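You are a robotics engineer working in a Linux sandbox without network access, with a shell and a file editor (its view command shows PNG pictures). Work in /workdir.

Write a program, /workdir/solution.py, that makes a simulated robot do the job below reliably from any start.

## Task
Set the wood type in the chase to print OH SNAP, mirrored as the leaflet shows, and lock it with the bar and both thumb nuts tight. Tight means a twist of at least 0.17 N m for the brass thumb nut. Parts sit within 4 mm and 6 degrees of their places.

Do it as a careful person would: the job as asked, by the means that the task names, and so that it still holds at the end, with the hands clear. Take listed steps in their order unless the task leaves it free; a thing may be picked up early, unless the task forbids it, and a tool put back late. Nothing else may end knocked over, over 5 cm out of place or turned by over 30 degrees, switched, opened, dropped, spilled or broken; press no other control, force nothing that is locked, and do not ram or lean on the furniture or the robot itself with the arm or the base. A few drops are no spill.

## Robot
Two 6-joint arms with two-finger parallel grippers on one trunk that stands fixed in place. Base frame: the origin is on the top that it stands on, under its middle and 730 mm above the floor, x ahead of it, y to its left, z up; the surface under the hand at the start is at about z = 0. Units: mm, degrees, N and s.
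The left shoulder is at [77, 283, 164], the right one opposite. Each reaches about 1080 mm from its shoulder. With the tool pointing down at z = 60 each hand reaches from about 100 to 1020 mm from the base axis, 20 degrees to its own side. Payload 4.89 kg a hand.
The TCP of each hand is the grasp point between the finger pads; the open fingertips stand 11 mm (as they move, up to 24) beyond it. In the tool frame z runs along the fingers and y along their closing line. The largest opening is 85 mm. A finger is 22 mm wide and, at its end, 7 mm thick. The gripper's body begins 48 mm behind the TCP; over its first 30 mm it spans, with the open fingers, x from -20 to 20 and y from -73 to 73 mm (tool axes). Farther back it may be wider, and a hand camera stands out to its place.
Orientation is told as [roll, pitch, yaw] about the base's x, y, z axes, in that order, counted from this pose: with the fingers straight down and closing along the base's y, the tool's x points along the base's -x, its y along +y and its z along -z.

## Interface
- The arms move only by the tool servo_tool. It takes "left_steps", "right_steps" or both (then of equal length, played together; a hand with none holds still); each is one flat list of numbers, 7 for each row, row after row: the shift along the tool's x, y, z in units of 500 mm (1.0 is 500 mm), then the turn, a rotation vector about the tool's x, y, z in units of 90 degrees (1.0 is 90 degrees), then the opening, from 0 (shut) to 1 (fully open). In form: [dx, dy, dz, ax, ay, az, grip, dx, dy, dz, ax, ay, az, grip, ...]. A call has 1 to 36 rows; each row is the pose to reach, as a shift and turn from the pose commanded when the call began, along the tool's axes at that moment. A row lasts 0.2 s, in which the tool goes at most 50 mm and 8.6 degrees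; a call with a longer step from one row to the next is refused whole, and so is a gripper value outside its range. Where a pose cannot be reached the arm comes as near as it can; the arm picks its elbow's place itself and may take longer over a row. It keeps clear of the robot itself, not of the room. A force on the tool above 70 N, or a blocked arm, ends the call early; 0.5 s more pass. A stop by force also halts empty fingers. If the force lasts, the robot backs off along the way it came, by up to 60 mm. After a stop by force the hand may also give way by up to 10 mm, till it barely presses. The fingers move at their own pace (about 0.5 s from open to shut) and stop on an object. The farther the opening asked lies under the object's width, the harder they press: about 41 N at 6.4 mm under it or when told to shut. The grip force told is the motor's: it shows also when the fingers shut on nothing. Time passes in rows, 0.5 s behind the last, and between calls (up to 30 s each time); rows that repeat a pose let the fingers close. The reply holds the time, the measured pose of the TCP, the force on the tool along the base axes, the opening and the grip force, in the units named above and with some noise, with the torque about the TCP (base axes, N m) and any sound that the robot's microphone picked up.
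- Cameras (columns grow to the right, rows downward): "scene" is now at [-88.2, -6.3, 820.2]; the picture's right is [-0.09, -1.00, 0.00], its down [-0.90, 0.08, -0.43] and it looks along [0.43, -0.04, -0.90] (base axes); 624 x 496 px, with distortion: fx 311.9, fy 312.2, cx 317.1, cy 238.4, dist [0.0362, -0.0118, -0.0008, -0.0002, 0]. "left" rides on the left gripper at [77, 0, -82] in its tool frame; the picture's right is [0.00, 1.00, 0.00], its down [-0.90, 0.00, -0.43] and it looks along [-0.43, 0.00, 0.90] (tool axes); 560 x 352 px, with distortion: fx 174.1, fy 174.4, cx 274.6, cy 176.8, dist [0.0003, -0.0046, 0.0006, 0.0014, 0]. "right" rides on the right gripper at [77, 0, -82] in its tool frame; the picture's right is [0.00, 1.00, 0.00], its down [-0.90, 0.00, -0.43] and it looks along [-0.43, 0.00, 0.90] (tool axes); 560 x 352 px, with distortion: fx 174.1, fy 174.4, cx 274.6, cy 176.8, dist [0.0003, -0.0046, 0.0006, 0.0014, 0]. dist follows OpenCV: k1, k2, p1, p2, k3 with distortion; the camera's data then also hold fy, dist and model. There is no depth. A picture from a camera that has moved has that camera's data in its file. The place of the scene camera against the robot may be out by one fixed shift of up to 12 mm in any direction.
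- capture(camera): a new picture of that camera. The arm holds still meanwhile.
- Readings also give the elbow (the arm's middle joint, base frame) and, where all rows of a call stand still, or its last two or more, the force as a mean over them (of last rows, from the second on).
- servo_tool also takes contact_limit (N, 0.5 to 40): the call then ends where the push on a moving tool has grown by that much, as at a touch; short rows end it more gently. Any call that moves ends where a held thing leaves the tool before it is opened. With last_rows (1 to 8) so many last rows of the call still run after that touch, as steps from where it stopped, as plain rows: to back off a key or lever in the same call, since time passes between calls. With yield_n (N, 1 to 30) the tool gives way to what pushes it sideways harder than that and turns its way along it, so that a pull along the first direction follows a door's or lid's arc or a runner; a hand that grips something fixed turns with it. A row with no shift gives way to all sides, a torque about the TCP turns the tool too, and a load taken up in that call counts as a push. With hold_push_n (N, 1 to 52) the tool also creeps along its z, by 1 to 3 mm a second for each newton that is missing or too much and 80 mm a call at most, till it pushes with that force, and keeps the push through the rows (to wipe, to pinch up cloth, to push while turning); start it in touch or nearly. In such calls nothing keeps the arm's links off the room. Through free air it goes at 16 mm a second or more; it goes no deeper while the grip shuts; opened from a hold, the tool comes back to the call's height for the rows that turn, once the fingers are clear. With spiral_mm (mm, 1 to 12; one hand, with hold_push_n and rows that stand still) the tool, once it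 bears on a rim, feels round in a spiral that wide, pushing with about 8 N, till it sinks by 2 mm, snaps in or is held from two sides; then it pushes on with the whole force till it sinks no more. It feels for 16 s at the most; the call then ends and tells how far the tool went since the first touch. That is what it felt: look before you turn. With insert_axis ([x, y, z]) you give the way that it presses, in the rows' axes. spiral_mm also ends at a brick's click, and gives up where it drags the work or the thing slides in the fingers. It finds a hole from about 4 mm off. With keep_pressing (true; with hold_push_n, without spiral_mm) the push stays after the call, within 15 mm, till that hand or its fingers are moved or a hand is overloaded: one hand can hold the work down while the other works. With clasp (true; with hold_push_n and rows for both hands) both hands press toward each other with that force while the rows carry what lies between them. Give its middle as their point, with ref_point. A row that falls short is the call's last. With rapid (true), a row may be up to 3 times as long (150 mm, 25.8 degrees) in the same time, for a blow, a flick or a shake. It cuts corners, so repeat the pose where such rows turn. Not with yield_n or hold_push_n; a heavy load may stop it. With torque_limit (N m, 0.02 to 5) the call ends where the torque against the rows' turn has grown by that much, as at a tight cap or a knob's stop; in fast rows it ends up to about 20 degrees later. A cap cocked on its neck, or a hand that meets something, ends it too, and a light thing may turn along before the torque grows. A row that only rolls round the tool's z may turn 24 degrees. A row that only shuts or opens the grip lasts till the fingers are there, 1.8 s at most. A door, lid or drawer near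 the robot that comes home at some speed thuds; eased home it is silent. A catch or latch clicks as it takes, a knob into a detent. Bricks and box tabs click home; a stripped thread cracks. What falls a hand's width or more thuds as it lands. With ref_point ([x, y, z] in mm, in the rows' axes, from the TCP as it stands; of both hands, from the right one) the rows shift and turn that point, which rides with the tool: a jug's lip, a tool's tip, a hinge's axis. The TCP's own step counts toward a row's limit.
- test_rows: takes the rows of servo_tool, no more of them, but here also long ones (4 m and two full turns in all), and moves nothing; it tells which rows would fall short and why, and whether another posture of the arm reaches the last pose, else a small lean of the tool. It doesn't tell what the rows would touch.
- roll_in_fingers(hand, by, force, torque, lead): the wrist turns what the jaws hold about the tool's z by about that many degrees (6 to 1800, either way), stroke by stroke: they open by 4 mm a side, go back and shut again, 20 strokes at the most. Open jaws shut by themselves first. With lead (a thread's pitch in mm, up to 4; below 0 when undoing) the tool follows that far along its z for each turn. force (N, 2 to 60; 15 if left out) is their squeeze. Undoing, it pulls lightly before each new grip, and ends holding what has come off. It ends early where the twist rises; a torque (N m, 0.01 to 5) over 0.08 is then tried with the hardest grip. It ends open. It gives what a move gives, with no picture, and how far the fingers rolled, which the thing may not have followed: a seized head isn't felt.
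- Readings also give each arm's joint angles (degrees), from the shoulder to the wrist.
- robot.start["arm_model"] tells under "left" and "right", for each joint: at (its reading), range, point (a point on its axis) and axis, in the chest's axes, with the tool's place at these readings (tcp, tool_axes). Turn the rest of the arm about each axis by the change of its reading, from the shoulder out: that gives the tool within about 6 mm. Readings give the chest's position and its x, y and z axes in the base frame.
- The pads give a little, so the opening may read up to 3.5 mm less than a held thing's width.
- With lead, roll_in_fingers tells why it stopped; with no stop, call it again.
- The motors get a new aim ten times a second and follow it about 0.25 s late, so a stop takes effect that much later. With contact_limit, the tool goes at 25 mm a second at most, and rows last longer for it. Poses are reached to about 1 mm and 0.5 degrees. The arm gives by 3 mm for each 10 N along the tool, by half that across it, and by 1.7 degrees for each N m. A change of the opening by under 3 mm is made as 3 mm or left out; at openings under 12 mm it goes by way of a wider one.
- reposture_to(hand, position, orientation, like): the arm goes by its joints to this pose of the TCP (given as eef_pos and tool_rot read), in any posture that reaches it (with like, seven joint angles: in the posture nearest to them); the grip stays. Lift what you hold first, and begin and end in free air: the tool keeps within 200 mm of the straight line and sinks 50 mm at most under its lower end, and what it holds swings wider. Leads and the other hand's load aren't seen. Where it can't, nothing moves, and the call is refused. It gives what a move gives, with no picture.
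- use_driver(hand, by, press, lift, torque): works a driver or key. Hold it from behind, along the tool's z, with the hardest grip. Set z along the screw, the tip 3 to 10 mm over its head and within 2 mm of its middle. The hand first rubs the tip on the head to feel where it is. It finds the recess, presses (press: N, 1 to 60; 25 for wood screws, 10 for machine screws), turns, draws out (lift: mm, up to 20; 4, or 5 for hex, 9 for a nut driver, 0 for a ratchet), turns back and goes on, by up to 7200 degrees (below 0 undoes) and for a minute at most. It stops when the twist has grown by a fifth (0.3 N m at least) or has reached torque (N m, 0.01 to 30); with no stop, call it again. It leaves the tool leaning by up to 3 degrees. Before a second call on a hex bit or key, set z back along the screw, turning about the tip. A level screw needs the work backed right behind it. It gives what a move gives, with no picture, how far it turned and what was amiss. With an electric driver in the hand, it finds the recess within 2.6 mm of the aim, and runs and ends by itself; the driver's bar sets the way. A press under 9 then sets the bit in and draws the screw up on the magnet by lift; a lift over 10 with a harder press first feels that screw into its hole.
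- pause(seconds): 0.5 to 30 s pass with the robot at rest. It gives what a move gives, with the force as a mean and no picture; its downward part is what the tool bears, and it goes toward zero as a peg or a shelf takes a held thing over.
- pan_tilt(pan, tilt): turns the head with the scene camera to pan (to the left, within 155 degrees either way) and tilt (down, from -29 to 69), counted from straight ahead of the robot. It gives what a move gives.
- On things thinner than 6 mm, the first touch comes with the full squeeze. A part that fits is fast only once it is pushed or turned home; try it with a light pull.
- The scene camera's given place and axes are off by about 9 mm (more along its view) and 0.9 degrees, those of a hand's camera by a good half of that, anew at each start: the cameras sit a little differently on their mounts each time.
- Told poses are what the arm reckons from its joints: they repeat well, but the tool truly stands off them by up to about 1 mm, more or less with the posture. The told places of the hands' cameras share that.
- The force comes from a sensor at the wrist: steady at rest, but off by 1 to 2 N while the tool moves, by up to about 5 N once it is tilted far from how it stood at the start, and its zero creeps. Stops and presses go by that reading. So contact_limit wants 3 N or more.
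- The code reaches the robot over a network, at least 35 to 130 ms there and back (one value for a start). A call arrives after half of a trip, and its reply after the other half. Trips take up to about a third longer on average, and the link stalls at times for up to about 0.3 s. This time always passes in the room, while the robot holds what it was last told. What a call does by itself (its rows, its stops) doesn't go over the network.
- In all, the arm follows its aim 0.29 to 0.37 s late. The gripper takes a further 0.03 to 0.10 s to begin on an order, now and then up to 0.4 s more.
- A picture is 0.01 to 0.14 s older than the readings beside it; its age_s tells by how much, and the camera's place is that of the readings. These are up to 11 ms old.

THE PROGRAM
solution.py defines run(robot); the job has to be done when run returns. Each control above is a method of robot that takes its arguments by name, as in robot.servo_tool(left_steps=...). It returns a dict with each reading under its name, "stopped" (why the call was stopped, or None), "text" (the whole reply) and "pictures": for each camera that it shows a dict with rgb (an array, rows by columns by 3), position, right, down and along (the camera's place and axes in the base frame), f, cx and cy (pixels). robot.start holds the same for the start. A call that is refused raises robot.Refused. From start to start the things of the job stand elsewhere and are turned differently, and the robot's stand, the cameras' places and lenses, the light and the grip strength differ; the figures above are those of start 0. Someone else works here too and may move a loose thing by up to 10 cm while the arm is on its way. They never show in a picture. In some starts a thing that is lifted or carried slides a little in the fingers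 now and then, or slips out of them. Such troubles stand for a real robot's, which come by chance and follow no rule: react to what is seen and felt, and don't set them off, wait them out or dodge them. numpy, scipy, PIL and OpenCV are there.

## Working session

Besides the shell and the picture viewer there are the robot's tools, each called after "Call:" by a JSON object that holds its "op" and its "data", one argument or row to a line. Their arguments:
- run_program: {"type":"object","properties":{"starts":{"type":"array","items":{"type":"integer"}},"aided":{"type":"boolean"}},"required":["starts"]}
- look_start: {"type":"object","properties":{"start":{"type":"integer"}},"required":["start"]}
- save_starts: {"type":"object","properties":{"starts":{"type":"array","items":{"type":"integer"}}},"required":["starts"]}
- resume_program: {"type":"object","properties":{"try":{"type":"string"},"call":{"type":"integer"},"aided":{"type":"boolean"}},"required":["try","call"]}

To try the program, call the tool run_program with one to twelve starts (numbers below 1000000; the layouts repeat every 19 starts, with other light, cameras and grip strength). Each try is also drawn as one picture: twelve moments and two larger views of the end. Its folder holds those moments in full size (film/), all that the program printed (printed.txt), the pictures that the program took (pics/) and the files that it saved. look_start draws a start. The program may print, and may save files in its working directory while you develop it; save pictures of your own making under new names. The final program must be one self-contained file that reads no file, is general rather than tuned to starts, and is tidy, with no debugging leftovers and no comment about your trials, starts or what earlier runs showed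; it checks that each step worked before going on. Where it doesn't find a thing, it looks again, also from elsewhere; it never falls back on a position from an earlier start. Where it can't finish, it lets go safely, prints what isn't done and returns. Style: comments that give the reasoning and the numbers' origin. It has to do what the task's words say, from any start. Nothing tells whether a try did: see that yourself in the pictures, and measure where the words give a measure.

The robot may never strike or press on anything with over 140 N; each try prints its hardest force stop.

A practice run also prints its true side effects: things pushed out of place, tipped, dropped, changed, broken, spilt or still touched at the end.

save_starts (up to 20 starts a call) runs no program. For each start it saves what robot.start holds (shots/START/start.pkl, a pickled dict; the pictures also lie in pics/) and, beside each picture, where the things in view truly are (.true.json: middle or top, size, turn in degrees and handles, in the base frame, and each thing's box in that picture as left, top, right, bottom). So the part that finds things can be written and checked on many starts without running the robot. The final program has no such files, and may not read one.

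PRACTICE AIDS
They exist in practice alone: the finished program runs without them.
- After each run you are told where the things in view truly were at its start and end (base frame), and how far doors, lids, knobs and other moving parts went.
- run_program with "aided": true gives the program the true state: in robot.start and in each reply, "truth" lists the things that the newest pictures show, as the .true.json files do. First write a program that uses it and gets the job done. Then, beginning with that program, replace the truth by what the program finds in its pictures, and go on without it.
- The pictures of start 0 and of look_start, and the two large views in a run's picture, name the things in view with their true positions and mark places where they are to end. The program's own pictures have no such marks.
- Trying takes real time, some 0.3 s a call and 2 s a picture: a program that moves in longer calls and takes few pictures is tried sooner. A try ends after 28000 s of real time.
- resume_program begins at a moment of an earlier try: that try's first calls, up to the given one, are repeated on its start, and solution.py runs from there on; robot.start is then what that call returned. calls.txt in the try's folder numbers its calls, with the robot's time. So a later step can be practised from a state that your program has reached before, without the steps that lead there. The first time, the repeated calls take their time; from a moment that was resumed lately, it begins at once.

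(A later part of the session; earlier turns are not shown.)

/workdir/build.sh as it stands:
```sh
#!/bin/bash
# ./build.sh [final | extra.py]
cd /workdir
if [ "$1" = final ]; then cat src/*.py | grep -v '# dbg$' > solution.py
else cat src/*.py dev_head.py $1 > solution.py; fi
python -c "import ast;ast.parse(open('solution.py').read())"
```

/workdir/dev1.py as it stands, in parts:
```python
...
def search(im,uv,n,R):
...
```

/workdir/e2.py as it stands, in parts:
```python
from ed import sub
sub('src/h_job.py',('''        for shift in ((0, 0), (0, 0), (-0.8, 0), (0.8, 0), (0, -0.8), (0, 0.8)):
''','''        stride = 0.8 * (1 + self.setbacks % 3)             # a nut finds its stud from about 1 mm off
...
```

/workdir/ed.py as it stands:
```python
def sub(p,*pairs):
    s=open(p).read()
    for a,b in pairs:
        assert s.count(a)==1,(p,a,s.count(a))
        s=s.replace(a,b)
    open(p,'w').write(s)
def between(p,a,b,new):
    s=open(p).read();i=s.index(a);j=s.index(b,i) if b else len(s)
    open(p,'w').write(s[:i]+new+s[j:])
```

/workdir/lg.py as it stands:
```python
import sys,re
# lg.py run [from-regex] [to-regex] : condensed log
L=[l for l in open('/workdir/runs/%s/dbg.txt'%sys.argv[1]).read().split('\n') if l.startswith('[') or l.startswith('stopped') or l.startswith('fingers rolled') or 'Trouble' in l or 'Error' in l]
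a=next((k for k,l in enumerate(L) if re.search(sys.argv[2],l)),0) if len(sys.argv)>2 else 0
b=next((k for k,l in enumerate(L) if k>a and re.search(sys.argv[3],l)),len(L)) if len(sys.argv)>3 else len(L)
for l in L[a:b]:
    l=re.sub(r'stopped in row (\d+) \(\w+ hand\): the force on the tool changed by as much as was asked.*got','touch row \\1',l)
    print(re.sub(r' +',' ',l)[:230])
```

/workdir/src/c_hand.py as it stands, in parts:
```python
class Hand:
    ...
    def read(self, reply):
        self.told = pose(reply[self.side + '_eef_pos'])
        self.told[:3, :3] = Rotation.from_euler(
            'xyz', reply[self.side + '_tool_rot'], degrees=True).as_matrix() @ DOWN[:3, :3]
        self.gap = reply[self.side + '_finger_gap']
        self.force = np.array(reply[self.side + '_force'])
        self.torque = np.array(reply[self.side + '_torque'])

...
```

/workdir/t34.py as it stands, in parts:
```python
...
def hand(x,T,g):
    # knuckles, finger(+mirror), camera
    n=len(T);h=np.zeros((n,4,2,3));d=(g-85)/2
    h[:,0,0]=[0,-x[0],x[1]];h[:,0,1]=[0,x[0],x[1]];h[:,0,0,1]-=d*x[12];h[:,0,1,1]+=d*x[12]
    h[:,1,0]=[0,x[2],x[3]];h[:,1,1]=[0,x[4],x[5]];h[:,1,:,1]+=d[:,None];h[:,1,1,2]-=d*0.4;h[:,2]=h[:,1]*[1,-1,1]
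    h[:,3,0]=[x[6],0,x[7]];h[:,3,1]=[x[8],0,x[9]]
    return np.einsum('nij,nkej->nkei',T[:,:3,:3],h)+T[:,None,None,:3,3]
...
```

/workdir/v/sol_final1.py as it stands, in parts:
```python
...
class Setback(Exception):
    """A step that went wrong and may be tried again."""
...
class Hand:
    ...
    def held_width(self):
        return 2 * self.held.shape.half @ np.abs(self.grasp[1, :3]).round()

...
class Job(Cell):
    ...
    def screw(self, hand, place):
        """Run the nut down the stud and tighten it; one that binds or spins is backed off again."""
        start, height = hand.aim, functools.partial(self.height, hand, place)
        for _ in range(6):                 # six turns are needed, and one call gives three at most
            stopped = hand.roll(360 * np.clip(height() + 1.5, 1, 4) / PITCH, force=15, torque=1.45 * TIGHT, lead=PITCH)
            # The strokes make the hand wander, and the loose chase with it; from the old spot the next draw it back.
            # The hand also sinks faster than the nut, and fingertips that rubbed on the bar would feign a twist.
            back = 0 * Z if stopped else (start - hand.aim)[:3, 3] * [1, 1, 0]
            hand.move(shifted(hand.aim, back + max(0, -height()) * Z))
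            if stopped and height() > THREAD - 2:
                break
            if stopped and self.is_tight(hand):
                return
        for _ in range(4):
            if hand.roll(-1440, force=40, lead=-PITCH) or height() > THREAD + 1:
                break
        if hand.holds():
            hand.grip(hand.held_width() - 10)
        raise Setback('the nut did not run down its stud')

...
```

```bash
cd /workdir && python lg.py 030_start20052 "step nut" | grep -E "down nut|roll|twist|SETBACK|step|aside|chase|inspect|gripped" | cut -c1-170 | head -50; grep -h twist runs/030_*/dbg.txt | grep -v roll | awk '{printf "%s/%s ",$3,$4}'; echo; grep -h calibrated runs/030_*/dbg.txt | cut -c1-50 | awk '{printf "%s:%s ",$5,$7}'; echo; grep -c "down .* met True height [6-9]\|down .* met True height [1-9][0-9]" runs/030_*/dbg.txt
```

```text
[421] == step nut cpu 63
[431] gripped 23.40 24.00 [ 0.2 1.5 -0.1]
[437] chase 0.89 [-0.52 0.27 0.03] -0.15
[439] down nut [0. 0. 0.] met True height 5.70 low 4.30 [ 1. 1.4 -2.5] spare [0. 0. 0.] home [0. 0. 0.]
[440] roll 1440.00 940.00 None [ 321.3 -165.9 64.5] 36.40
[442] roll 1440.00 900.00 None [ 320.7 -166.5 60.3] 34.30
[444] roll 749.06 362.00 the twist at the wrist rose to the torque asked for [ 320.4 -166.2 57.8] 34.30
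[448] twist 1 0.30
[451] == step nut cpu 64
[459] gripped 24.10 24.00 [0.4 1.1 0.2]
[465] chase 0.84 [ 0.52 -0.93 0.09] -0.66
[467] down nut [0. 0. 0.] met True height 7.39 low 4.30 [1. 0.8 0.6] spare [0. 0. 0.] home [0. 0. 0.]
[468] roll 1440.00 380.00 the grip shut on nothing [322.4 7.5 65.5] 0.00
[478] twist 7 0.01
[479] roll 1440.00 0.00 the jaws are shut, and hold nothing [322.5 7.5 65.5] 0.00
[489] twist 7 0.01
[490] roll 1440.00 0.00 the jaws are shut, and hold nothing [322.7 7.3 66.7] 0.00
[492] roll -1440 0.00 the jaws are shut, and hold nothing [322.7 7.3 66.7] 0.00
[492] SETBACK the nut did not run down its stud
[502] == step nut cpu 66
[578] chase 0.62 [ 0.11 0.09 -0.06] 0.58
[578] == step nut cpu 72
[588] gripped 24.10 24.00 [-0.2 0.2 0. ]
[594] chase 0.87 [-0.16 -0.02 0.04] -0.21
[596] down nut [0. 0. 0.] met True height 6.39 low 4.30 [ 0.3 -0.5 -2.7] spare [0. 0. 0.] home [0. 0. 0.]
[597] roll 1440.00 1000.00 None [320.3 6.2 64.1] 36.80
[599] roll 1440.00 1080.00 None [319.9 5.9 61.1] 35.70
[601] roll 1002.93 135.00 the twist at the wrist rose to the torque asked for [320.1 6.1 60.6] 35.70
[607] twist 3 0.23
[610] == step nut cpu 73
[616] chase 0.70 [ 0.07 -1.3 0.09] 0.38
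1/0.25 2/0.23 2/0.26 1/0.24 2/0.27 2/0.27 1/0.30 7/0.01 7/0.01 3/0.23 2/0.33 7/0.11 1/0.26 1/0.26 1/0.24 1/0.25 3/0.23 2/0.31 1/0.23 
0.73:0.02 0.64:-0.01 0.64:-0.18 0.74:-0.11 0.81:-0.10 0.73:-0.14 0.75:0.06 0.70:0.05 0.70:-0.08 0.77:-0.18 0.58:0.18 0.70:0.13 0.68:-0.16 0.69:-0.33 0.68:0.01 0.66:-0.00 
runs/030_start20012/dbg.txt:2
runs/030_start20021/dbg.txt:2
runs/030_start20044/dbg.txt:1
runs/030_start20052/dbg.txt:2
runs/030_start20065/dbg.txt:0
runs/030_start20083/dbg.txt:3
runs/030_start20085/dbg.txt:1
runs/030_start7610/dbg.txt:4
```

```bash
cd /workdir && python - <<'EOF'
import glob,re
acc=[];rej=[]
for f in sorted(glob.glob('runs/0[123]*/dbg.txt')):
    if f<'runs/016': continue
    L=open(f).read().split('\n')
    for k,l in enumerate(L):
        m=re.search(r'down nut .* height ([\d.]+) low [\d.]+ \[(.*?)\]',l)
        if m:
            h=float(m.group(1));nxt=next((x for x in L[k+1:] if re.search(r'\] (twist|SETBACK|down nut|== step)',x)),'')
            if 'down nut' in nxt or 'did not go in' in nxt: rej.append(h);continue
            out=next((x for x in L[k+1:] if re.search(r'\] (SETBACK|== step)',x)),'end')
            acc.append((h,'BAD' if 'SETBACK' in out else 'ok',f.split('/')[1]))
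acc.sort();print(len(acc),'accepted; low',[a[0] for a in acc[:5]],'median',acc[len(acc)//2][0]);print([a for a in acc if a[0]>6.5 or a[1]=='BAD']);print('rejected',sorted(rej))
EOF
grep -n -A22 "def roll" src/c_hand.py; grep -n -A8 "def holds" src/c_hand.py
```

```text
103 accepted; low [5.2, 5.28, 5.31, 5.47, 5.49] median 6.17
[(6.58, 'ok', '022_start3818'), (6.59, 'ok', '020_start1907'), (6.59, 'ok', '020_start1907'), (6.6, 'ok', '023_start5702'), (6.6, 'ok', '023_start5708'), (6.61, 'ok', '017_start206'), (6.63, 'ok', '022_start3807'), (6.64, 'ok', '018_start1911'), (6.64, 'ok', '022_start3810'), (6.64, 'ok', '030_start20021'), (6.67, 'ok', '022_start3813'), (6.68, 'ok', '023_start5702'), (6.68, 'ok', '023_start5712'), (6.7, 'ok', '020_start1910'), (6.73, 'ok', '020_start1906'), (6.77, 'ok', '018_start1901'), (6.81, 'ok', '023_start5712'), (6.84, 'ok', '020_start1906'), (6.91, 'ok', '020_start1908'), (6.97, 'ok', '022_start3810'), (7.02, 'ok', '023_start5711'), (7.12, 'ok', '022_start3807'), (7.16, 'ok', '017_start208'), (7.2, 'ok', '030_start7610'), (7.21, 'ok', '022_start3813'), (7.22, 'ok', '023_start5701'), (7.39, 'BAD', '030_start20052'), (7.6, 'ok', '018_start1904'), (9.63, 'BAD', '023_start5708')]
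rejected [7.91, 7.93, 7.95, 8.1, 8.16, 8.37, 8.59, 8.66, 8.76, 8.79, 8.89, 8.91, 8.98, 9.0, 9.02, 9.02, 9.07, 9.29, 9.37, 9.38, 9.44, 9.49, 9.51, 9.56, 9.56, 9.58, 9.62, 9.64, 9.72, 9.78, 9.8, 9.89, 10.01, 10.02, 10.14, 10.16, 10.22, 10.23, 10.26, 10.29, 10.34, 10.35, 10.39, 10.4, 10.55, 10.58, 10.6]
85:    def roll(self, by, **options):
86-        """Turn what is held stroke by stroke; returns why that was stopped, or None."""
87-        reply = self.robot.roll_in_fingers(hand=self.side, by=float(by), **options)
88-        self.read(reply)
89-        self.aim, self.opening = self.told, self.gap
90-        log('roll', by, reply.get('fingers rolled'), reply['stopped'], self.told[:3, 3], self.gap)  # dbg
91-        return reply['stopped']
92-
93-    def held_width(self):
94-        return 2 * self.held.shape.half @ np.abs(self.grasp[1, :3]).round()
95-
96-    def holds(self):
97-        """Whether the jaws still stand on the thing: empty, they shut 10 mm further."""
98-        return -6.5 < self.gap - self.held_width() < 6.5
99-
100-    def arm(self):
101-        return posture(self.side, self.told[None])[1][0]
102-
103-    def load(self):
104-        """Points on what is held, in tool axes."""
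105-        return apply(self.grasp, self.held.shape.edges[::3, :3])
106-
107-    def parked(self, heading):
96:    def holds(self):
97-        """Whether the jaws still stand on the thing: empty, they shut 10 mm further."""
98-        return -6.5 < self.gap - self.held_width() < 6.5
99-
100-    def arm(self):
101-        return posture(self.side, self.told[None])[1][0]
102-
103-    def load(self):
104-        """Points on what is held, in tool axes."""
```

```bash
cd /workdir && cat > e6.py <<'EOF'
from ed import sub
sub('src/h_job.py',('''            # The strokes make the hand wander,''','''            if hand.gap < hand.held_width() / 2:
                raise Setback('the nut slipped out')
            # The strokes make the hand wander,'''))
EOF
python e6.py && ./build.sh final && cp solution.py v/sol_final2.py && python lint.py && awk 'length>120' solution.py; grep -c dbg solution.py; diff v/sol_final1.py solution.py
```

```text
undefined []
unused []
attrs never read set()
edge_scores unused locals {'score'}
[]
0
254a255
>         self.cast = 0.0                    # how much too warm its pictures are
378c379
<         self.tool, self.gap = (hand.told, hand.gap) if hand else (None, None)
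---
>         self.tool, self.gap, self.cast = (hand.told, hand.gap, hand.cast) if hand else (None, None, 0.0)
429,430c430,431
<         """log(red / green) and log(green / blue), which shadows hardly change."""
<         return -np.diff(sample(self.logs, uv), axis=-1)
---
>         """log(red / green) and log(green / blue), which shadows hardly change, less the camera's cast."""
>         return -np.diff(sample(self.logs, uv), axis=-1) - self.cast / 2
932a934,944
> def balance(views):
>     """Take one camera's colour cast out of its views, and return it.  The board is the
>     bluest large thing about; in white light its log(red / blue) is -0.5."""
>     tints, known = tints_at(grid(range(0, 900, 5), range(-800, 800, 5), [BOARD_TOP]).reshape(180, -1, 3), views)
>     warmth = median(tints.sum(-1), known)[known.any(0)]
>     cast = views[0].cast + np.median(warmth[warmth < np.percentile(warmth, 3) + 0.25]) + 0.5
>     for view in views:
>         view.cast = cast
>     return cast
> 
> 
938,939c950,951
<     # Red over blue is about -0.45 on the board, 0 on steel and 0.45 on the table.
<     blue = patches(opened(cv2.medianBlur((median(tints.sum(-1), known) < -0.22).astype(np.uint8), 5), 3))
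---
>     # The threshold lies midway between the board and the neutral steel; the table is warmer still.
>     blue = patches(opened(cv2.medianBlur((median(tints.sum(-1), known) < -0.25).astype(np.uint8), 5), 3))
969c981
<         warmth = median(tints.sum(-1), known)
---
>         self.warmth = warmth = median(tints.sum(-1), known)
988,994c1000,1009
<     """The box of the large grey sheet that stands behind the board, or None."""
<     sheets = patches(opened(plan.grey & (plan.local[..., 1] > BOARD_HALF[1] + 8), 5))
<     if not sheets or sheets[0].sum() < 2000:
<         return None
<     foot = plan.local[sheets[0]]
<     front = np.percentile(foot[:, 1], 0.5)
<     return leaflet_box(board, *np.percentile(foot[foot[:, 1] < front + 14, 0], (0.5, 99.5)), front)
---
>     """The box of the pale sheet that stands behind the board, or None.  How much paler
>     than the table it looks depends on the light, so ease off till its full 420 mm show."""
>     for paler in np.arange(0.25, 0.05, -0.03):
>         for sheet in patches(opened((plan.warmth < -paler) & (plan.local[..., 1] > BOARD_HALF[1] + 8), 5))[:1]:
>             foot = plan.local[sheet]
>             front = np.percentile(foot[:, 1], 0.5)
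>             left, right = np.percentile(foot[foot[:, 1] < front + 14, 0], (0.5, 99.5))
>             if 408 < right - left < 460:
>                 return leaflet_box(board, left, right, front)
>     return None
1207a1223
>             balance([view])
1221c1237,1239
<         fits = []
---
>         if len(views) < 4:
>             raise Setback('the %s hand could not get round the chase' % hand.side)
>         hand.cast, fits = balance(views), []
1228c1246
<         if len(views) < 4 or share < 0.45:
---
>         if share < 0.45:
1801a1820,1821
>             if hand.gap < hand.held_width() / 2:
>                 raise Setback('the nut slipped out')
```

Call:
{"op": "run_program", "data": {
  "starts": [38001,38004,38005,38007,38008,38010,38011,38012,38014,38016],
  "aided": false
}}

```text
start 38001: the program ran to its end; ended at 1240 s after 614 calls; force stops 0; side effects: none; picture: runs/031_start38001/film.png
truly, at the start (base frame, mm): gingerbread man block middle [179.0, -69.0, 19.0], turned 79.0 degrees; letter o block middle [294.0, 253.0, 23.0], turned 38.0 degrees; letter h block middle [526.0, -179.0, 13.0], turned 101.0 degrees; snowflake block middle [219.0, 365.0, 23.0], turned 179.0 degrees; letter s block middle [482.0, 53.0, 23.0], turned -88.0 degrees; letter n block middle [151.0, 257.0, 12.0], turned 107.0 degrees; letter a block middle [300.0, 449.0, 23.0], turned -80.0 degrees; letter p block middle [214.0, -272.0, 23.0], turned -21.0 degrees; exclamation mark block middle [474.0, 138.0, 23.0], turned 157.0 degrees; line spacer middle [402.0, 437.0, 17.0], turned -119.0 degrees; locking bar middle [265.0, 47.0, 17.0], turned -87.0 degrees; brass thumb nut middle [476.0, -1.0, 16.0], turned 12.0 degrees; brass thumb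 nut middle [386.0, -285.0, 16.0], turned -160.0 degrees; letter t block middle [260.0, 315.0, 23.0], turned -96.0 degrees; printing chase middle [370.0, 70.0, 27.0], turned -90.0 degrees; wood type greeting leaflet middle [610.0, 70.0, 133.0], turned -90.0 degrees
truly, at the end (base frame, mm): gingerbread man block middle [401.0, 27.0, 33.0], turned -90.0 degrees; letter o block middle [401.0, 55.0, 33.0], turned 90.0 degrees; letter h block middle [401.0, 81.0, 33.0], turned 90.0 degrees; snowflake block middle [401.0, 111.0, 33.0], turned 90.0 degrees; letter s block middle [349.0, 24.0, 33.0], turned -90.0 degrees; letter n block middle [349.0, 48.0, 33.0], turned -90.0 degrees; letter a block middle [349.0, 75.0, 33.0], turned -90.0 degrees; letter p block middle [349.0, 101.0, 33.0], turned -90.0 degrees; exclamation mark block middle [349.0, 120.0, 33.0], turned -90.0 degrees; line spacer middle [375.0, 70.0, 27.0], turned -90.0 degrees; locking bar middle [320.0, 70.0, 27.0], turned -90.0 degrees; brass thumb nut middle [319.0, -16.0, 38.0], turned 126.0 degrees; brass thumb nut middle [320.0, 156.0, 38.0], turned 102.0 degrees; white tray middle [230.0, -530.0, 14.0], turned -90.0 degrees
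The type is set and locked.

start 38004: the program ran to its end; ended at 1371 s after 699 calls; force stops 0; side effects: none; picture: runs/031_start38004/film.png
truly, at the start (base frame, mm): gingerbread man block middle [183.0, 25.0, 23.0], turned 127.0 degrees; letter o block middle [319.0, 314.0, 23.0], turned 177.0 degrees; letter h block middle [403.0, -252.0, 23.0], turned -168.0 degrees; snowflake block middle [122.0, 288.0, 17.0], turned -174.0 degrees; letter s block middle [429.0, -90.0, 23.0], turned -23.0 degrees; letter n block middle [155.0, 136.0, 23.0], turned 75.0 degrees; letter a block middle [247.0, 388.0, 23.0], turned -32.0 degrees; letter p block middle [180.0, -291.0, 23.0], turned -3.0 degrees; exclamation mark block middle [348.0, 198.0, 23.0], turned 20.0 degrees; line spacer middle [386.0, 371.0, 17.0], turned -165.0 degrees; locking bar middle [134.0, -89.0, 16.0], turned -173.0 degrees; brass thumb nut middle [258.0, -158.0, 16.0], turned 50.0 degrees; brass thumb nut middle [382.0, -351.0, 16.0], turned 179.0 degrees; wood type greeting leaflet middle [566.0, 15.0, 133.0], turned -90.0 degrees; printing chase middle [320.0, 20.0, 27.0], turned -90.0 degrees; blue project board middle [295.0, 20.0, 6.0], turned -90.0 degrees
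truly, at the end (base frame, mm): gingerbread man block middle [351.0, -24.0, 33.0], turned -90.0 degrees; letter o block middle [351.0, 4.0, 33.0], turned 90.0 degrees; letter h block middle [351.0, 30.0, 33.0], turned 90.0 degrees; snowflake block middle [352.0, 59.0, 33.0], turned -90.0 degrees; letter s block middle [299.0, -28.0, 33.0], turned 90.0 degrees; letter n block middle [299.0, -3.0, 33.0], turned 90.0 degrees; letter a block middle [299.0, 24.0, 33.0], turned -90.0 degrees; letter p block middle [299.0, 50.0, 33.0], turned -90.0 degrees; exclamation mark block middle [299.0, 70.0, 33.0], turned -90.0 degrees; line spacer middle [325.0, 19.0, 27.0], turned 90.0 degrees; locking bar middle [270.0, 20.0, 27.0], turned -90.0 degrees; brass thumb nut middle [270.0, 105.0, 38.0], turned -138.0 degrees; brass thumb nut middle [270.0, -67.0, 38.0], turned -88.0 degrees
Trying again: the snowflake slipped out
Trying again: the P is not where it was
The type is set and locked.

start 38005: the program ran to its end; ended at 1226 s after 584 calls; force stops 0; side effects: none; picture: runs/031_start38005/film.png
truly, at the start (base frame, mm): gingerbread man block middle [120.0, -20.0, 17.0], turned -82.0 degrees; letter o block middle [274.0, 408.0, 23.0], turned 175.0 degrees; letter h block middle [483.0, -300.0, 13.0], turned 6.0 degrees; snowflake block middle [186.0, 189.0, 23.0], turned 106.0 degrees; letter s block middle [433.0, -176.0, 23.0], turned 176.0 degrees; letter n block middle [122.0, 269.0, 12.0], turned -89.0 degrees; letter a block middle [335.0, 279.0, 23.0], turned -112.0 degrees; letter p block middle [155.0, -208.0, 23.0], turned -11.0 degrees; exclamation mark block middle [285.0, 219.0, 23.0], turned -29.0 degrees; line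 spacer middle [456.0, 330.0, 16.0], turned 40.0 degrees; locking bar middle [94.0, -138.0, 14.0], turned 170.0 degrees; brass thumb nut middle [433.0, -91.0, 16.0], turned 82.0 degrees; brass thumb nut middle [387.0, -315.0, 16.0], turned 165.0 degrees; wood type greeting leaflet middle [562.0, 13.0, 133.0], turned -90.0 degrees; printing chase middle [320.0, 20.0, 27.0], turned -90.0 degrees; blue project board middle [295.0, 20.0, 6.0], turned -90.0 degrees
truly, at the end (base frame, mm): gingerbread man block middle [351.0, -24.0, 33.0], turned -90.0 degrees; letter o block middle [351.0, 4.0, 33.0], turned -90.0 degrees; letter h block middle [351.0, 30.0, 33.0], turned -90.0 degrees; snowflake block middle [351.0, 59.0, 33.0], turned 90.0 degrees; letter s block middle [299.0, -28.0, 33.0], turned -89.0 degrees; letter n block middle [299.0, -4.0, 33.0], turned 91.0 degrees; letter a block middle [299.0, 23.0, 33.0], turned -89.0 degrees; letter p block middle [298.0, 49.0, 33.0], turned -89.0 degrees; exclamation mark block middle [299.0, 69.0, 33.0], turned -90.0 degrees; line spacer middle [325.0, 19.0, 27.0], turned 90.0 degrees; locking bar middle [270.0, 18.0, 27.0], turned 91.0 degrees; brass thumb nut middle [270.0, -67.0, 38.0], turned -63.0 degrees; brass thumb nut middle [269.0, 105.0, 38.0], turned 71.0 degrees
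The type is set and locked.

start 38007: the program ran to its end; ended at 1261 s after 666 calls; force stops 0; side effects: none; picture: runs/031_start38007/film.png
truly, at the start (base frame, mm): gingerbread man block middle [175.0, -135.0, 18.0], turned -104.0 degrees; letter o block middle [398.0, 151.0, 23.0], turned -64.0 degrees; letter h block middle [328.0, -426.0, 23.0], turned 91.0 degrees; snowflake block middle [203.0, 225.0, 23.0], turned -166.0 degrees; letter s block middle [458.0, -248.0, 23.0], turned -161.0 degrees; letter n block middle [248.0, -118.0, 23.0], turned -171.0 degrees; letter a block middle [318.0, 267.0, 23.0], turned 156.0 degrees; letter p block middle [285.0, -323.0, 23.0], turned 110.0 degrees; exclamation mark block middle [413.0, 100.0, 23.0], turned 28.0 degrees; line spacer middle [521.0, 200.0, 9.0], turned 86.0 degrees; locking bar middle [181.0, 34.0, 14.0], turned -96.0 degrees; brass thumb nut middle [485.0, -139.0, 16.0], turned -109.0 degrees; brass thumb nut middle [492.0, -330.0, 16.0], turned -58.0 degrees; wood type greeting leaflet middle [610.0, -80.0, 133.0], turned -90.0 degrees; letter e block middle [345.0, -330.0, 23.0], turned -83.0 degrees; printing chase middle [370.0, -80.0, 27.0], turned -90.0 degrees
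truly, at the end (base frame, mm): gingerbread man block middle [401.0, -124.0, 33.0], turned -90.0 degrees; letter o block middle [401.0, -95.0, 33.0], turned -90.0 degrees; letter h block middle [401.0, -68.0, 33.0], turned -90.0 degrees; snowflake block middle [401.0, -39.0, 33.0], turned -90.0 degrees; letter s block middle [349.0, -127.0, 33.0], turned 90.0 degrees; letter n block middle [349.0, -102.0, 33.0], turned 90.0 degrees; letter a block middle [349.0, -76.0, 33.0], turned -90.0 degrees; letter p block middle [349.0, -50.0, 33.0], turned -90.0 degrees; exclamation mark block middle [349.0, -30.0, 33.0], turned -90.0 degrees; line spacer middle [375.0, -81.0, 27.0], turned 90.0 degrees; locking bar middle [320.0, -80.0, 27.0], turned -90.0 degrees; brass thumb nut middle [320.0, -166.0, 38.0], turned 130.0 degrees; brass thumb nut middle [320.0, 6.0, 38.0], turned 37.0 degrees; box leaflet middle [519.0, 830.0, 133.0], turned -90.0 degrees; letter e block middle [345.0, -330.0, 23.0], turned -83.0 degrees; white tray middle [230.0, -680.0, 14.0], turned -90.0 degrees
Trying again: the A slipped out
Trying again: the bar slipped out
Trying again: the bar slipped out
The type is set and locked.

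start 38008: the program ran to its end; ended at 1176 s after 524 calls; force stops 0; side effects: none; picture: runs/031_start38008/film.png
truly, at the start (base frame, mm): gingerbread man block middle [225.0, -299.0, 23.0], turned 48.0 degrees; letter o block middle [356.0, 248.0, 23.0], turned 118.0 degrees; letter h block middle [334.0, -464.0, 23.0], turned 92.0 degrees; snowflake block middle [172.0, 240.0, 18.0], turned -64.0 degrees; letter s block middle [448.0, -262.0, 23.0], turned -156.0 degrees; letter n block middle [180.0, 126.0, 19.0], turned -30.0 degrees; letter a block middle [411.0, 299.0, 23.0], turned -135.0 degrees; letter p block middle [161.0, -141.0, 12.0], turned -147.0 degrees; exclamation mark block middle [372.0, 82.0, 23.0], turned 55.0 degrees; line spacer middle [302.0, 323.0, 15.0], turned 92.0 degrees; locking bar middle [240.0, -80.0, 17.0], turned -92.0 degrees; brass thumb nut middle [402.0, -263.0, 16.0], turned 115.0 degrees; brass thumb nut middle [413.0, -417.0, 16.0], turned -177.0 degrees; wood type greeting leaflet middle [610.0, -80.0, 133.0], turned -90.0 degrees; printing chase middle [370.0, -80.0, 27.0], turned -90.0 degrees; letter e block middle [345.0, -330.0, 23.0], turned -83.0 degrees
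truly, at the end (base frame, mm): gingerbread man block middle [401.0, -124.0, 33.0], turned -90.0 degrees; letter o block middle [401.0, -96.0, 33.0], turned 90.0 degrees; letter h block middle [401.0, -69.0, 33.0], turned -90.0 degrees; snowflake block middle [401.0, -40.0, 33.0], turned 91.0 degrees; letter s block middle [349.0, -128.0, 33.0], turned 90.0 degrees; letter n block middle [349.0, -103.0, 33.0], turned -90.0 degrees; letter a block middle [349.0, -77.0, 33.0], turned -90.0 degrees; letter p block middle [348.0, -51.0, 33.0], turned -90.0 degrees; exclamation mark block middle [348.0, -31.0, 33.0], turned -90.0 degrees; line spacer middle [375.0, -81.0, 27.0], turned -90.0 degrees; locking bar middle [319.0, -81.0, 27.0], turned -90.0 degrees; brass thumb nut middle [320.0, -167.0, 38.0], turned -24.0 degrees; brass thumb nut middle [319.0, 5.0, 38.0], turned 100.0 degrees; box leaflet middle [519.0, 830.0, 133.0], turned -90.0 degrees; letter e block middle [345.0, -330.0, 23.0], turned -83.0 degrees; white tray middle [230.0, -680.0, 14.0], turned -90.0 degrees
Trying again: the P is not where it was
The type is set and locked.

start 38010: the program ran to its end; ended at 1116 s after 517 calls; force stops 0; side effects: none; picture: runs/031_start38010/film.png
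truly, at the start (base frame, mm): gingerbread man block middle [195.0, 9.0, 23.0], turned 97.0 degrees; letter o block middle [323.0, 367.0, 23.0], turned -131.0 degrees; letter h block middle [418.0, -224.0, 23.0], turned -29.0 degrees; snowflake block middle [164.0, 62.0, 23.0], turned -115.0 degrees; letter s block middle [334.0, -93.0, 23.0], turned -122.0 degrees; letter a block middle [325.0, 431.0, 23.0], turned 180.0 degrees; letter p block middle [208.0, -164.0, 23.0], turned -135.0 degrees; exclamation mark block middle [346.0, 236.0, 23.0], turned -171.0 degrees; line spacer middle [392.0, 366.0, 17.0], turned -93.0 degrees; locking bar middle [118.0, -165.0, 6.0], turned 88.0 degrees; brass thumb nut middle [250.0, -73.0, 16.0], turned 4.0 degrees; brass thumb nut middle [286.0, -319.0, 16.0], turned 28.0 degrees; wood type greeting leaflet middle [560.0, 70.0, 133.0], turned -90.0 degrees; printing chase middle [320.0, 70.0, 27.0], turned -90.0 degrees; letter e block middle [295.0, -180.0, 23.0], turned -83.0 degrees; blue project board middle [295.0, 70.0, 6.0], turned -90.0 degrees
truly, at the end (base frame, mm): gingerbread man block middle [352.0, 27.0, 33.0], turned -89.0 degrees; letter o block middle [352.0, 55.0, 33.0], turned -89.0 degrees; letter h block middle [352.0, 81.0, 33.0], turned 91.0 degrees; snowflake block middle [352.0, 111.0, 33.0], turned 90.0 degrees; letter s block middle [300.0, 22.0, 33.0], turned 90.0 degrees; letter n block middle [300.0, 47.0, 33.0], turned -90.0 degrees; letter a block middle [300.0, 73.0, 33.0], turned -90.0 degrees; letter p block middle [299.0, 100.0, 33.0], turned -90.0 degrees; exclamation mark block middle [299.0, 120.0, 33.0], turned -90.0 degrees; line spacer middle [326.0, 69.0, 27.0], turned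 -90.0 degrees; locking bar middle [271.0, 69.0, 27.0], turned 91.0 degrees; brass thumb nut middle [271.0, -17.0, 38.0], turned -132.0 degrees; brass thumb nut middle [270.0, 155.0, 38.0], turned -67.0 degrees
The type is set and locked.

start 38011: the program ran to its end; ended at 1100 s after 507 calls; force stops 0; side effects: none; picture: runs/031_start38011/film.png
truly, at the start (base frame, mm): gingerbread man block middle [208.0, -198.0, 23.0], turned 94.0 degrees; letter o block middle [313.0, 353.0, 23.0], turned -67.0 degrees; letter h block middle [397.0, -389.0, 23.0], turned -117.0 degrees; snowflake block middle [100.0, 206.0, 12.0], turned 36.0 degrees; letter s block middle [299.0, -235.0, 23.0], turned 177.0 degrees; letter n block middle [93.0, 130.0, 12.0], turned -95.0 degrees; letter a block middle [394.0, 342.0, 23.0], turned -5.0 degrees; letter p block middle [183.0, -97.0, 23.0], turned -129.0 degrees; exclamation mark block middle [255.0, 162.0, 23.0], turned -36.0 degrees; line spacer middle [356.0, 275.0, 17.0], turned -163.0 degrees; locking bar middle [165.0, 67.0, 17.0], turned -93.0 degrees; brass thumb nut middle [429.0, 25.0, 16.0], turned 52.0 degrees; brass thumb nut middle [442.0, -331.0, 16.0], turned -90.0 degrees; wood type greeting leaflet middle [564.0, 70.0, 133.0], turned -89.0 degrees; printing chase middle [320.0, -30.0, 27.0], turned -90.0 degrees; blue project board middle [295.0, -30.0, 6.0], turned -90.0 degrees
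truly, at the end (base frame, mm): gingerbread man block middle [351.0, -74.0, 33.0], turned -90.0 degrees; letter o block middle [351.0, -46.0, 33.0], turned -90.0 degrees; letter h block middle [351.0, -19.0, 33.0], turned 90.0 degrees; snowflake block middle [351.0, 10.0, 33.0], turned -90.0 degrees; letter s block middle [299.0, -77.0, 33.0], turned -90.0 degrees; letter n block middle [299.0, -53.0, 33.0], turned -90.0 degrees; letter a block middle [298.0, -26.0, 33.0], turned -90.0 degrees; letter p block middle [299.0, 0.0, 33.0], turned -90.0 degrees; exclamation mark block middle [299.0, 20.0, 33.0], turned -89.0 degrees; line spacer middle [325.0, -31.0, 27.0], turned -90.0 degrees; locking bar middle [269.0, -31.0, 27.0], turned -90.0 degrees; brass thumb nut middle [270.0, -117.0, 38.0], turned -13.0 degrees; brass thumb nut middle [269.0, 55.0, 38.0], turned -174.0 degrees; box leaflet middle [468.0, 880.0, 133.0], turned -90.0 degrees
The type is set and locked.

start 38012: the program ran to its end; ended at 1191 s after 554 calls; force stops 0; side effects: none; picture: runs/031_start38012/film.png
truly, at the start (base frame, mm): gingerbread man block middle [202.0, -180.0, 23.0], turned -97.0 degrees; letter o block middle [484.0, 228.0, 23.0], turned 155.0 degrees; letter h block middle [410.0, -417.0, 23.0], turned 69.0 degrees; letter s block middle [481.0, -59.0, 23.0], turned -81.0 degrees; letter n block middle [192.0, 67.0, 23.0], turned -13.0 degrees; letter a block middle [309.0, 302.0, 23.0], turned 136.0 degrees; letter p block middle [253.0, -393.0, 23.0], turned -13.0 degrees; exclamation mark block middle [384.0, 147.0, 23.0], turned -22.0 degrees; line spacer middle [433.0, 313.0, 17.0], turned -130.0 degrees; locking bar middle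 [265.0, -175.0, 17.0], turned 93.0 degrees; brass thumb nut middle [483.0, -193.0, 16.0], turned 174.0 degrees; brass thumb nut middle [414.0, -278.0, 16.0], turned -15.0 degrees; wood type greeting leaflet middle [610.0, -30.0, 133.0], turned -90.0 degrees; printing chase middle [370.0, -30.0, 27.0], turned -90.0 degrees; letter e block middle [345.0, -280.0, 23.0], turned -83.0 degrees; blue project board middle [345.0, -30.0, 6.0], turned -90.0 degrees
truly, at the end (base frame, mm): gingerbread man block middle [401.0, -74.0, 33.0], turned -89.0 degrees; letter o block middle [401.0, -46.0, 33.0], turned 90.0 degrees; letter h block middle [400.0, -19.0, 33.0], turned -90.0 degrees; snowflake block middle [400.0, 11.0, 33.0], turned 90.0 degrees; letter s block middle [349.0, -78.0, 33.0], turned -90.0 degrees; letter n block middle [348.0, -53.0, 33.0], turned -89.0 degrees; letter a block middle [348.0, -26.0, 33.0], turned -90.0 degrees; letter p block middle [348.0, 0.0, 33.0], turned -90.0 degrees; exclamation mark block middle [348.0, 20.0, 33.0], turned -90.0 degrees; line spacer middle [375.0, -31.0, 27.0], turned 90.0 degrees; locking bar middle [319.0, -32.0, 27.0], turned -89.0 degrees; brass thumb nut middle [320.0, -117.0, 38.0], turned 62.0 degrees; brass thumb nut middle [319.0, 55.0, 38.0], turned -129.0 degrees; white tray middle [230.0, -630.0, 14.0], turned -90.0 degrees; box leaflet middle [519.0, 880.0, 133.0], turned -90.0 degrees
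Trying again: the snowflake did not go in
The type is set and locked.

start 38014: the program ran to its end; ended at 1370 s after 689 calls; force stops 0; side effects: none; picture: runs/031_start38014/film.png
truly, at the start (base frame, mm): gingerbread man block middle [279.0, -395.0, 23.0], turned -112.0 degrees; letter o block middle [282.0, 391.0, 13.0], turned 112.0 degrees; letter h block middle [447.0, -378.0, 23.0], turned 121.0 degrees; snowflake block middle [179.0, 101.0, 18.0], turned 95.0 degrees; letter s block middle [384.0, -185.0, 23.0], turned -164.0 degrees; letter n block middle [170.0, 314.0, 12.0], turned 20.0 degrees; letter a block middle [389.0, 262.0, 23.0], turned -1.0 degrees; letter p block middle [159.0, 23.0, 12.0], turned -159.0 degrees; exclamation mark block middle [385.0, 145.0, 23.0], turned -34.0 degrees; line spacer middle [351.0, 358.0, 17.0], turned -91.0 degrees; locking bar middle [202.0, -132.0, 17.0], turned -113.0 degrees; brass thumb nut middle [474.0, -166.0, 16.0], turned 162.0 degrees; brass thumb nut middle [514.0, -297.0, 5.0], turned -67.0 degrees; wood type greeting leaflet middle [612.0, -9.0, 133.0], turned -89.0 degrees; letter e block middle [345.0, -280.0, 23.0], turned -83.0 degrees; window handle middle [779.0, -94.0, 647.0], turned to 0.0 degrees (shut 0.0, open 90.0)
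truly, at the end (base frame, mm): gingerbread man block middle [401.0, -74.0, 33.0], turned -89.0 degrees; letter o block middle [401.0, -45.0, 33.0], turned -90.0 degrees; letter h block middle [401.0, -19.0, 33.0], turned -90.0 degrees; snowflake block middle [401.0, 11.0, 33.0], turned -90.0 degrees; letter s block middle [349.0, -78.0, 33.0], turned 90.0 degrees; letter n block middle [349.0, -53.0, 33.0], turned 90.0 degrees; letter a block middle [349.0, -27.0, 33.0], turned -89.0 degrees; letter p block middle [349.0, -1.0, 33.0], turned -89.0 degrees; exclamation mark block middle [349.0, 20.0, 33.0], turned -89.0 degrees; line spacer middle [375.0, -31.0, 27.0], turned -90.0 degrees; locking bar middle [320.0, -32.0, 27.0], turned 90.0 degrees; brass thumb nut middle [320.0, 55.0, 38.0], turned 51.0 degrees; brass thumb nut middle [320.0, -117.0, 38.0], turned -169.0 degrees; white tray middle [230.0, -630.0, 14.0], turned -90.0 degrees; box leaflet middle [519.0, 880.0, 133.0], turned -90.0 degrees
truly, parts that move: window handle turns from 0 (shut) to 90 (open) degrees: 0 at the start, 0 to 0 on the way, 0 at the end
Trying again: the N slipped out
The type is set and locked.

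start 38016: the program ran to its end; ended at 1176 s after 534 calls; force stops 0; side effects: none; picture: runs/031_start38016/film.png
truly, at the start (base frame, mm): letter o block middle [378.0, 255.0, 23.0], turned 117.0 degrees; letter h block middle [407.0, -417.0, 23.0], turned 97.0 degrees; snowflake block middle [169.0, -23.0, 12.0], turned -175.0 degrees; letter s block middle [314.0, -278.0, 23.0], turned -127.0 degrees; letter n block middle [166.0, 234.0, 13.0], turned 111.0 degrees; letter a block middle [293.0, 300.0, 23.0], turned -75.0 degrees; letter p block middle [158.0, -273.0, 12.0], turned -2.0 degrees; exclamation mark block middle [483.0, -43.0, 23.0], turned 42.0 degrees; line spacer middle [354.0, 161.0, 17.0], turned 72.0 degrees; locking bar middle [240.0, -80.0, 17.0], turned -92.0 degrees; brass thumb nut middle [464.0, -251.0, 16.0], turned -179.0 degrees; brass thumb nut middle [301.0, -422.0, 16.0], turned -167.0 degrees; wood type greeting leaflet middle [610.0, -80.0, 133.0], turned -90.0 degrees; letter e block middle [345.0, -330.0, 23.0], turned -83.0 degrees; printing chase middle [370.0, -80.0, 27.0], turned -90.0 degrees; blue project board middle [345.0, -80.0, 6.0], turned -90.0 degrees
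truly, at the end (base frame, mm): gingerbread man block middle [400.0, -124.0, 33.0], turned -89.0 degrees; letter o block middle [400.0, -95.0, 33.0], turned 91.0 degrees; letter h block middle [399.0, -69.0, 33.0], turned -89.0 degrees; snowflake block middle [399.0, -40.0, 33.0], turned 91.0 degrees; letter s block middle [348.0, -128.0, 33.0], turned 91.0 degrees; letter n block middle [347.0, -103.0, 33.0], turned 91.0 degrees; letter a block middle [347.0, -77.0, 33.0], turned -89.0 degrees; letter p block middle [347.0, -51.0, 33.0], turned -89.0 degrees; exclamation mark block middle [346.0, -30.0, 33.0], turned -89.0 degrees; line spacer middle [373.0, -81.0, 27.0], turned 91.0 degrees; locking bar middle [318.0, -82.0, 27.0], turned 91.0 degrees; brass thumb nut middle [319.0, -168.0, 38.0], turned -11.0 degrees; brass thumb nut middle [317.0, 4.0, 38.0], turned 120.0 degrees; box leaflet middle [518.0, 830.0, 133.0], turned -90.0 degrees; letter e block middle [345.0, -330.0, 23.0], turned -83.0 degrees; white tray middle [230.0, -680.0, 14.0], turned -90.0 degrees
The type is set and locked.
```

```bash
cd /workdir && cmp solution.py runs/031_start38007/solution.py && cmp solution.py v/sol_final2.py && echo same; grep -h "Trying again" runs/031_*/printed.txt | sort | uniq -c
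```

```text
same
      1 Trying again: the A slipped out
      1 Trying again: the N slipped out
      2 Trying again: the P is not where it was
      2 Trying again: the bar slipped out
      1 Trying again: the snowflake did not go in
      1 Trying again: the snowflake slipped out
```

View /workdir/runs/031_start38007/film.png

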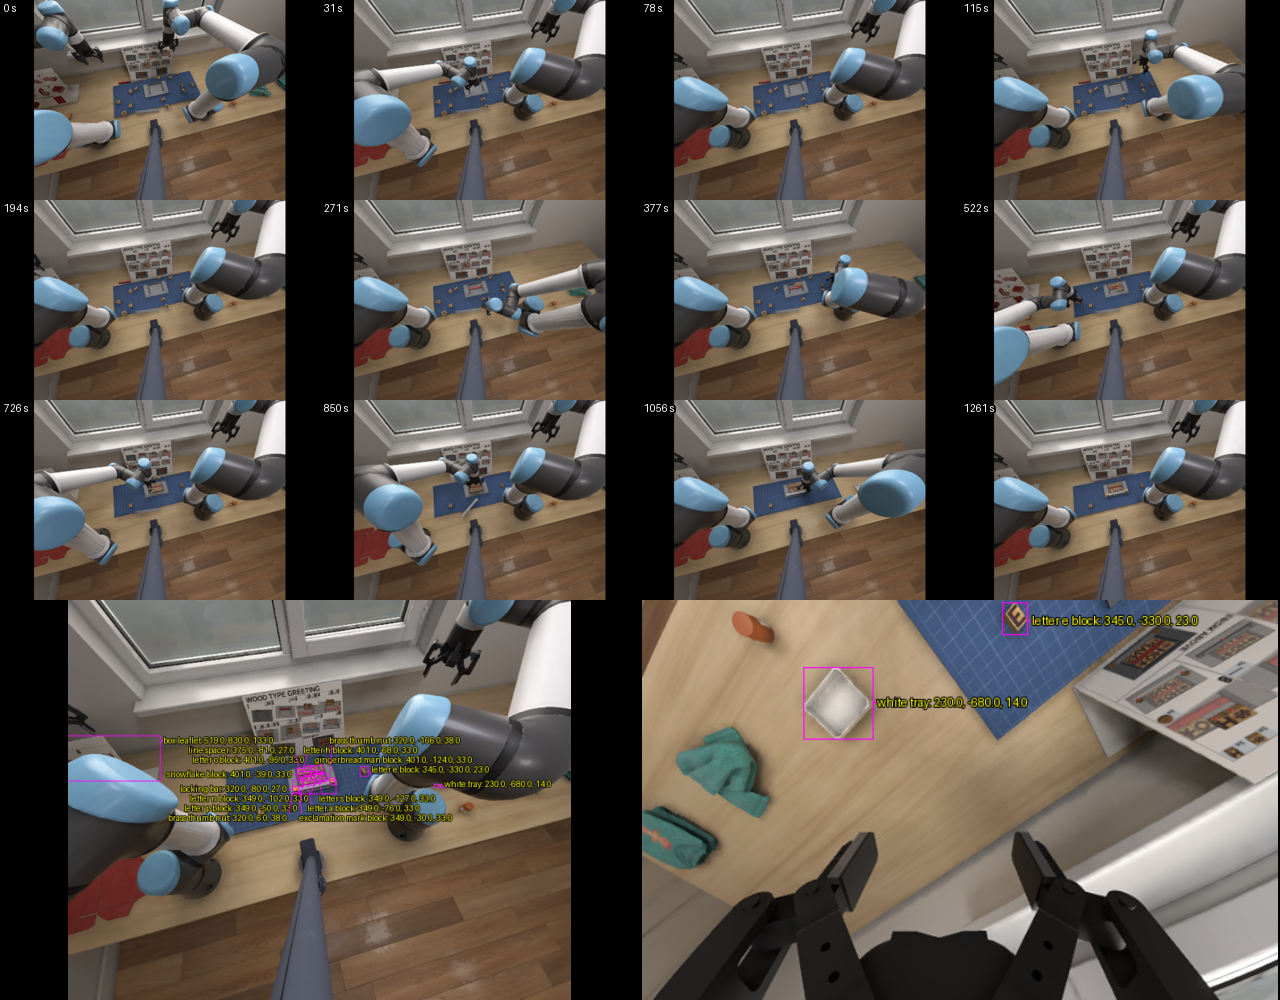

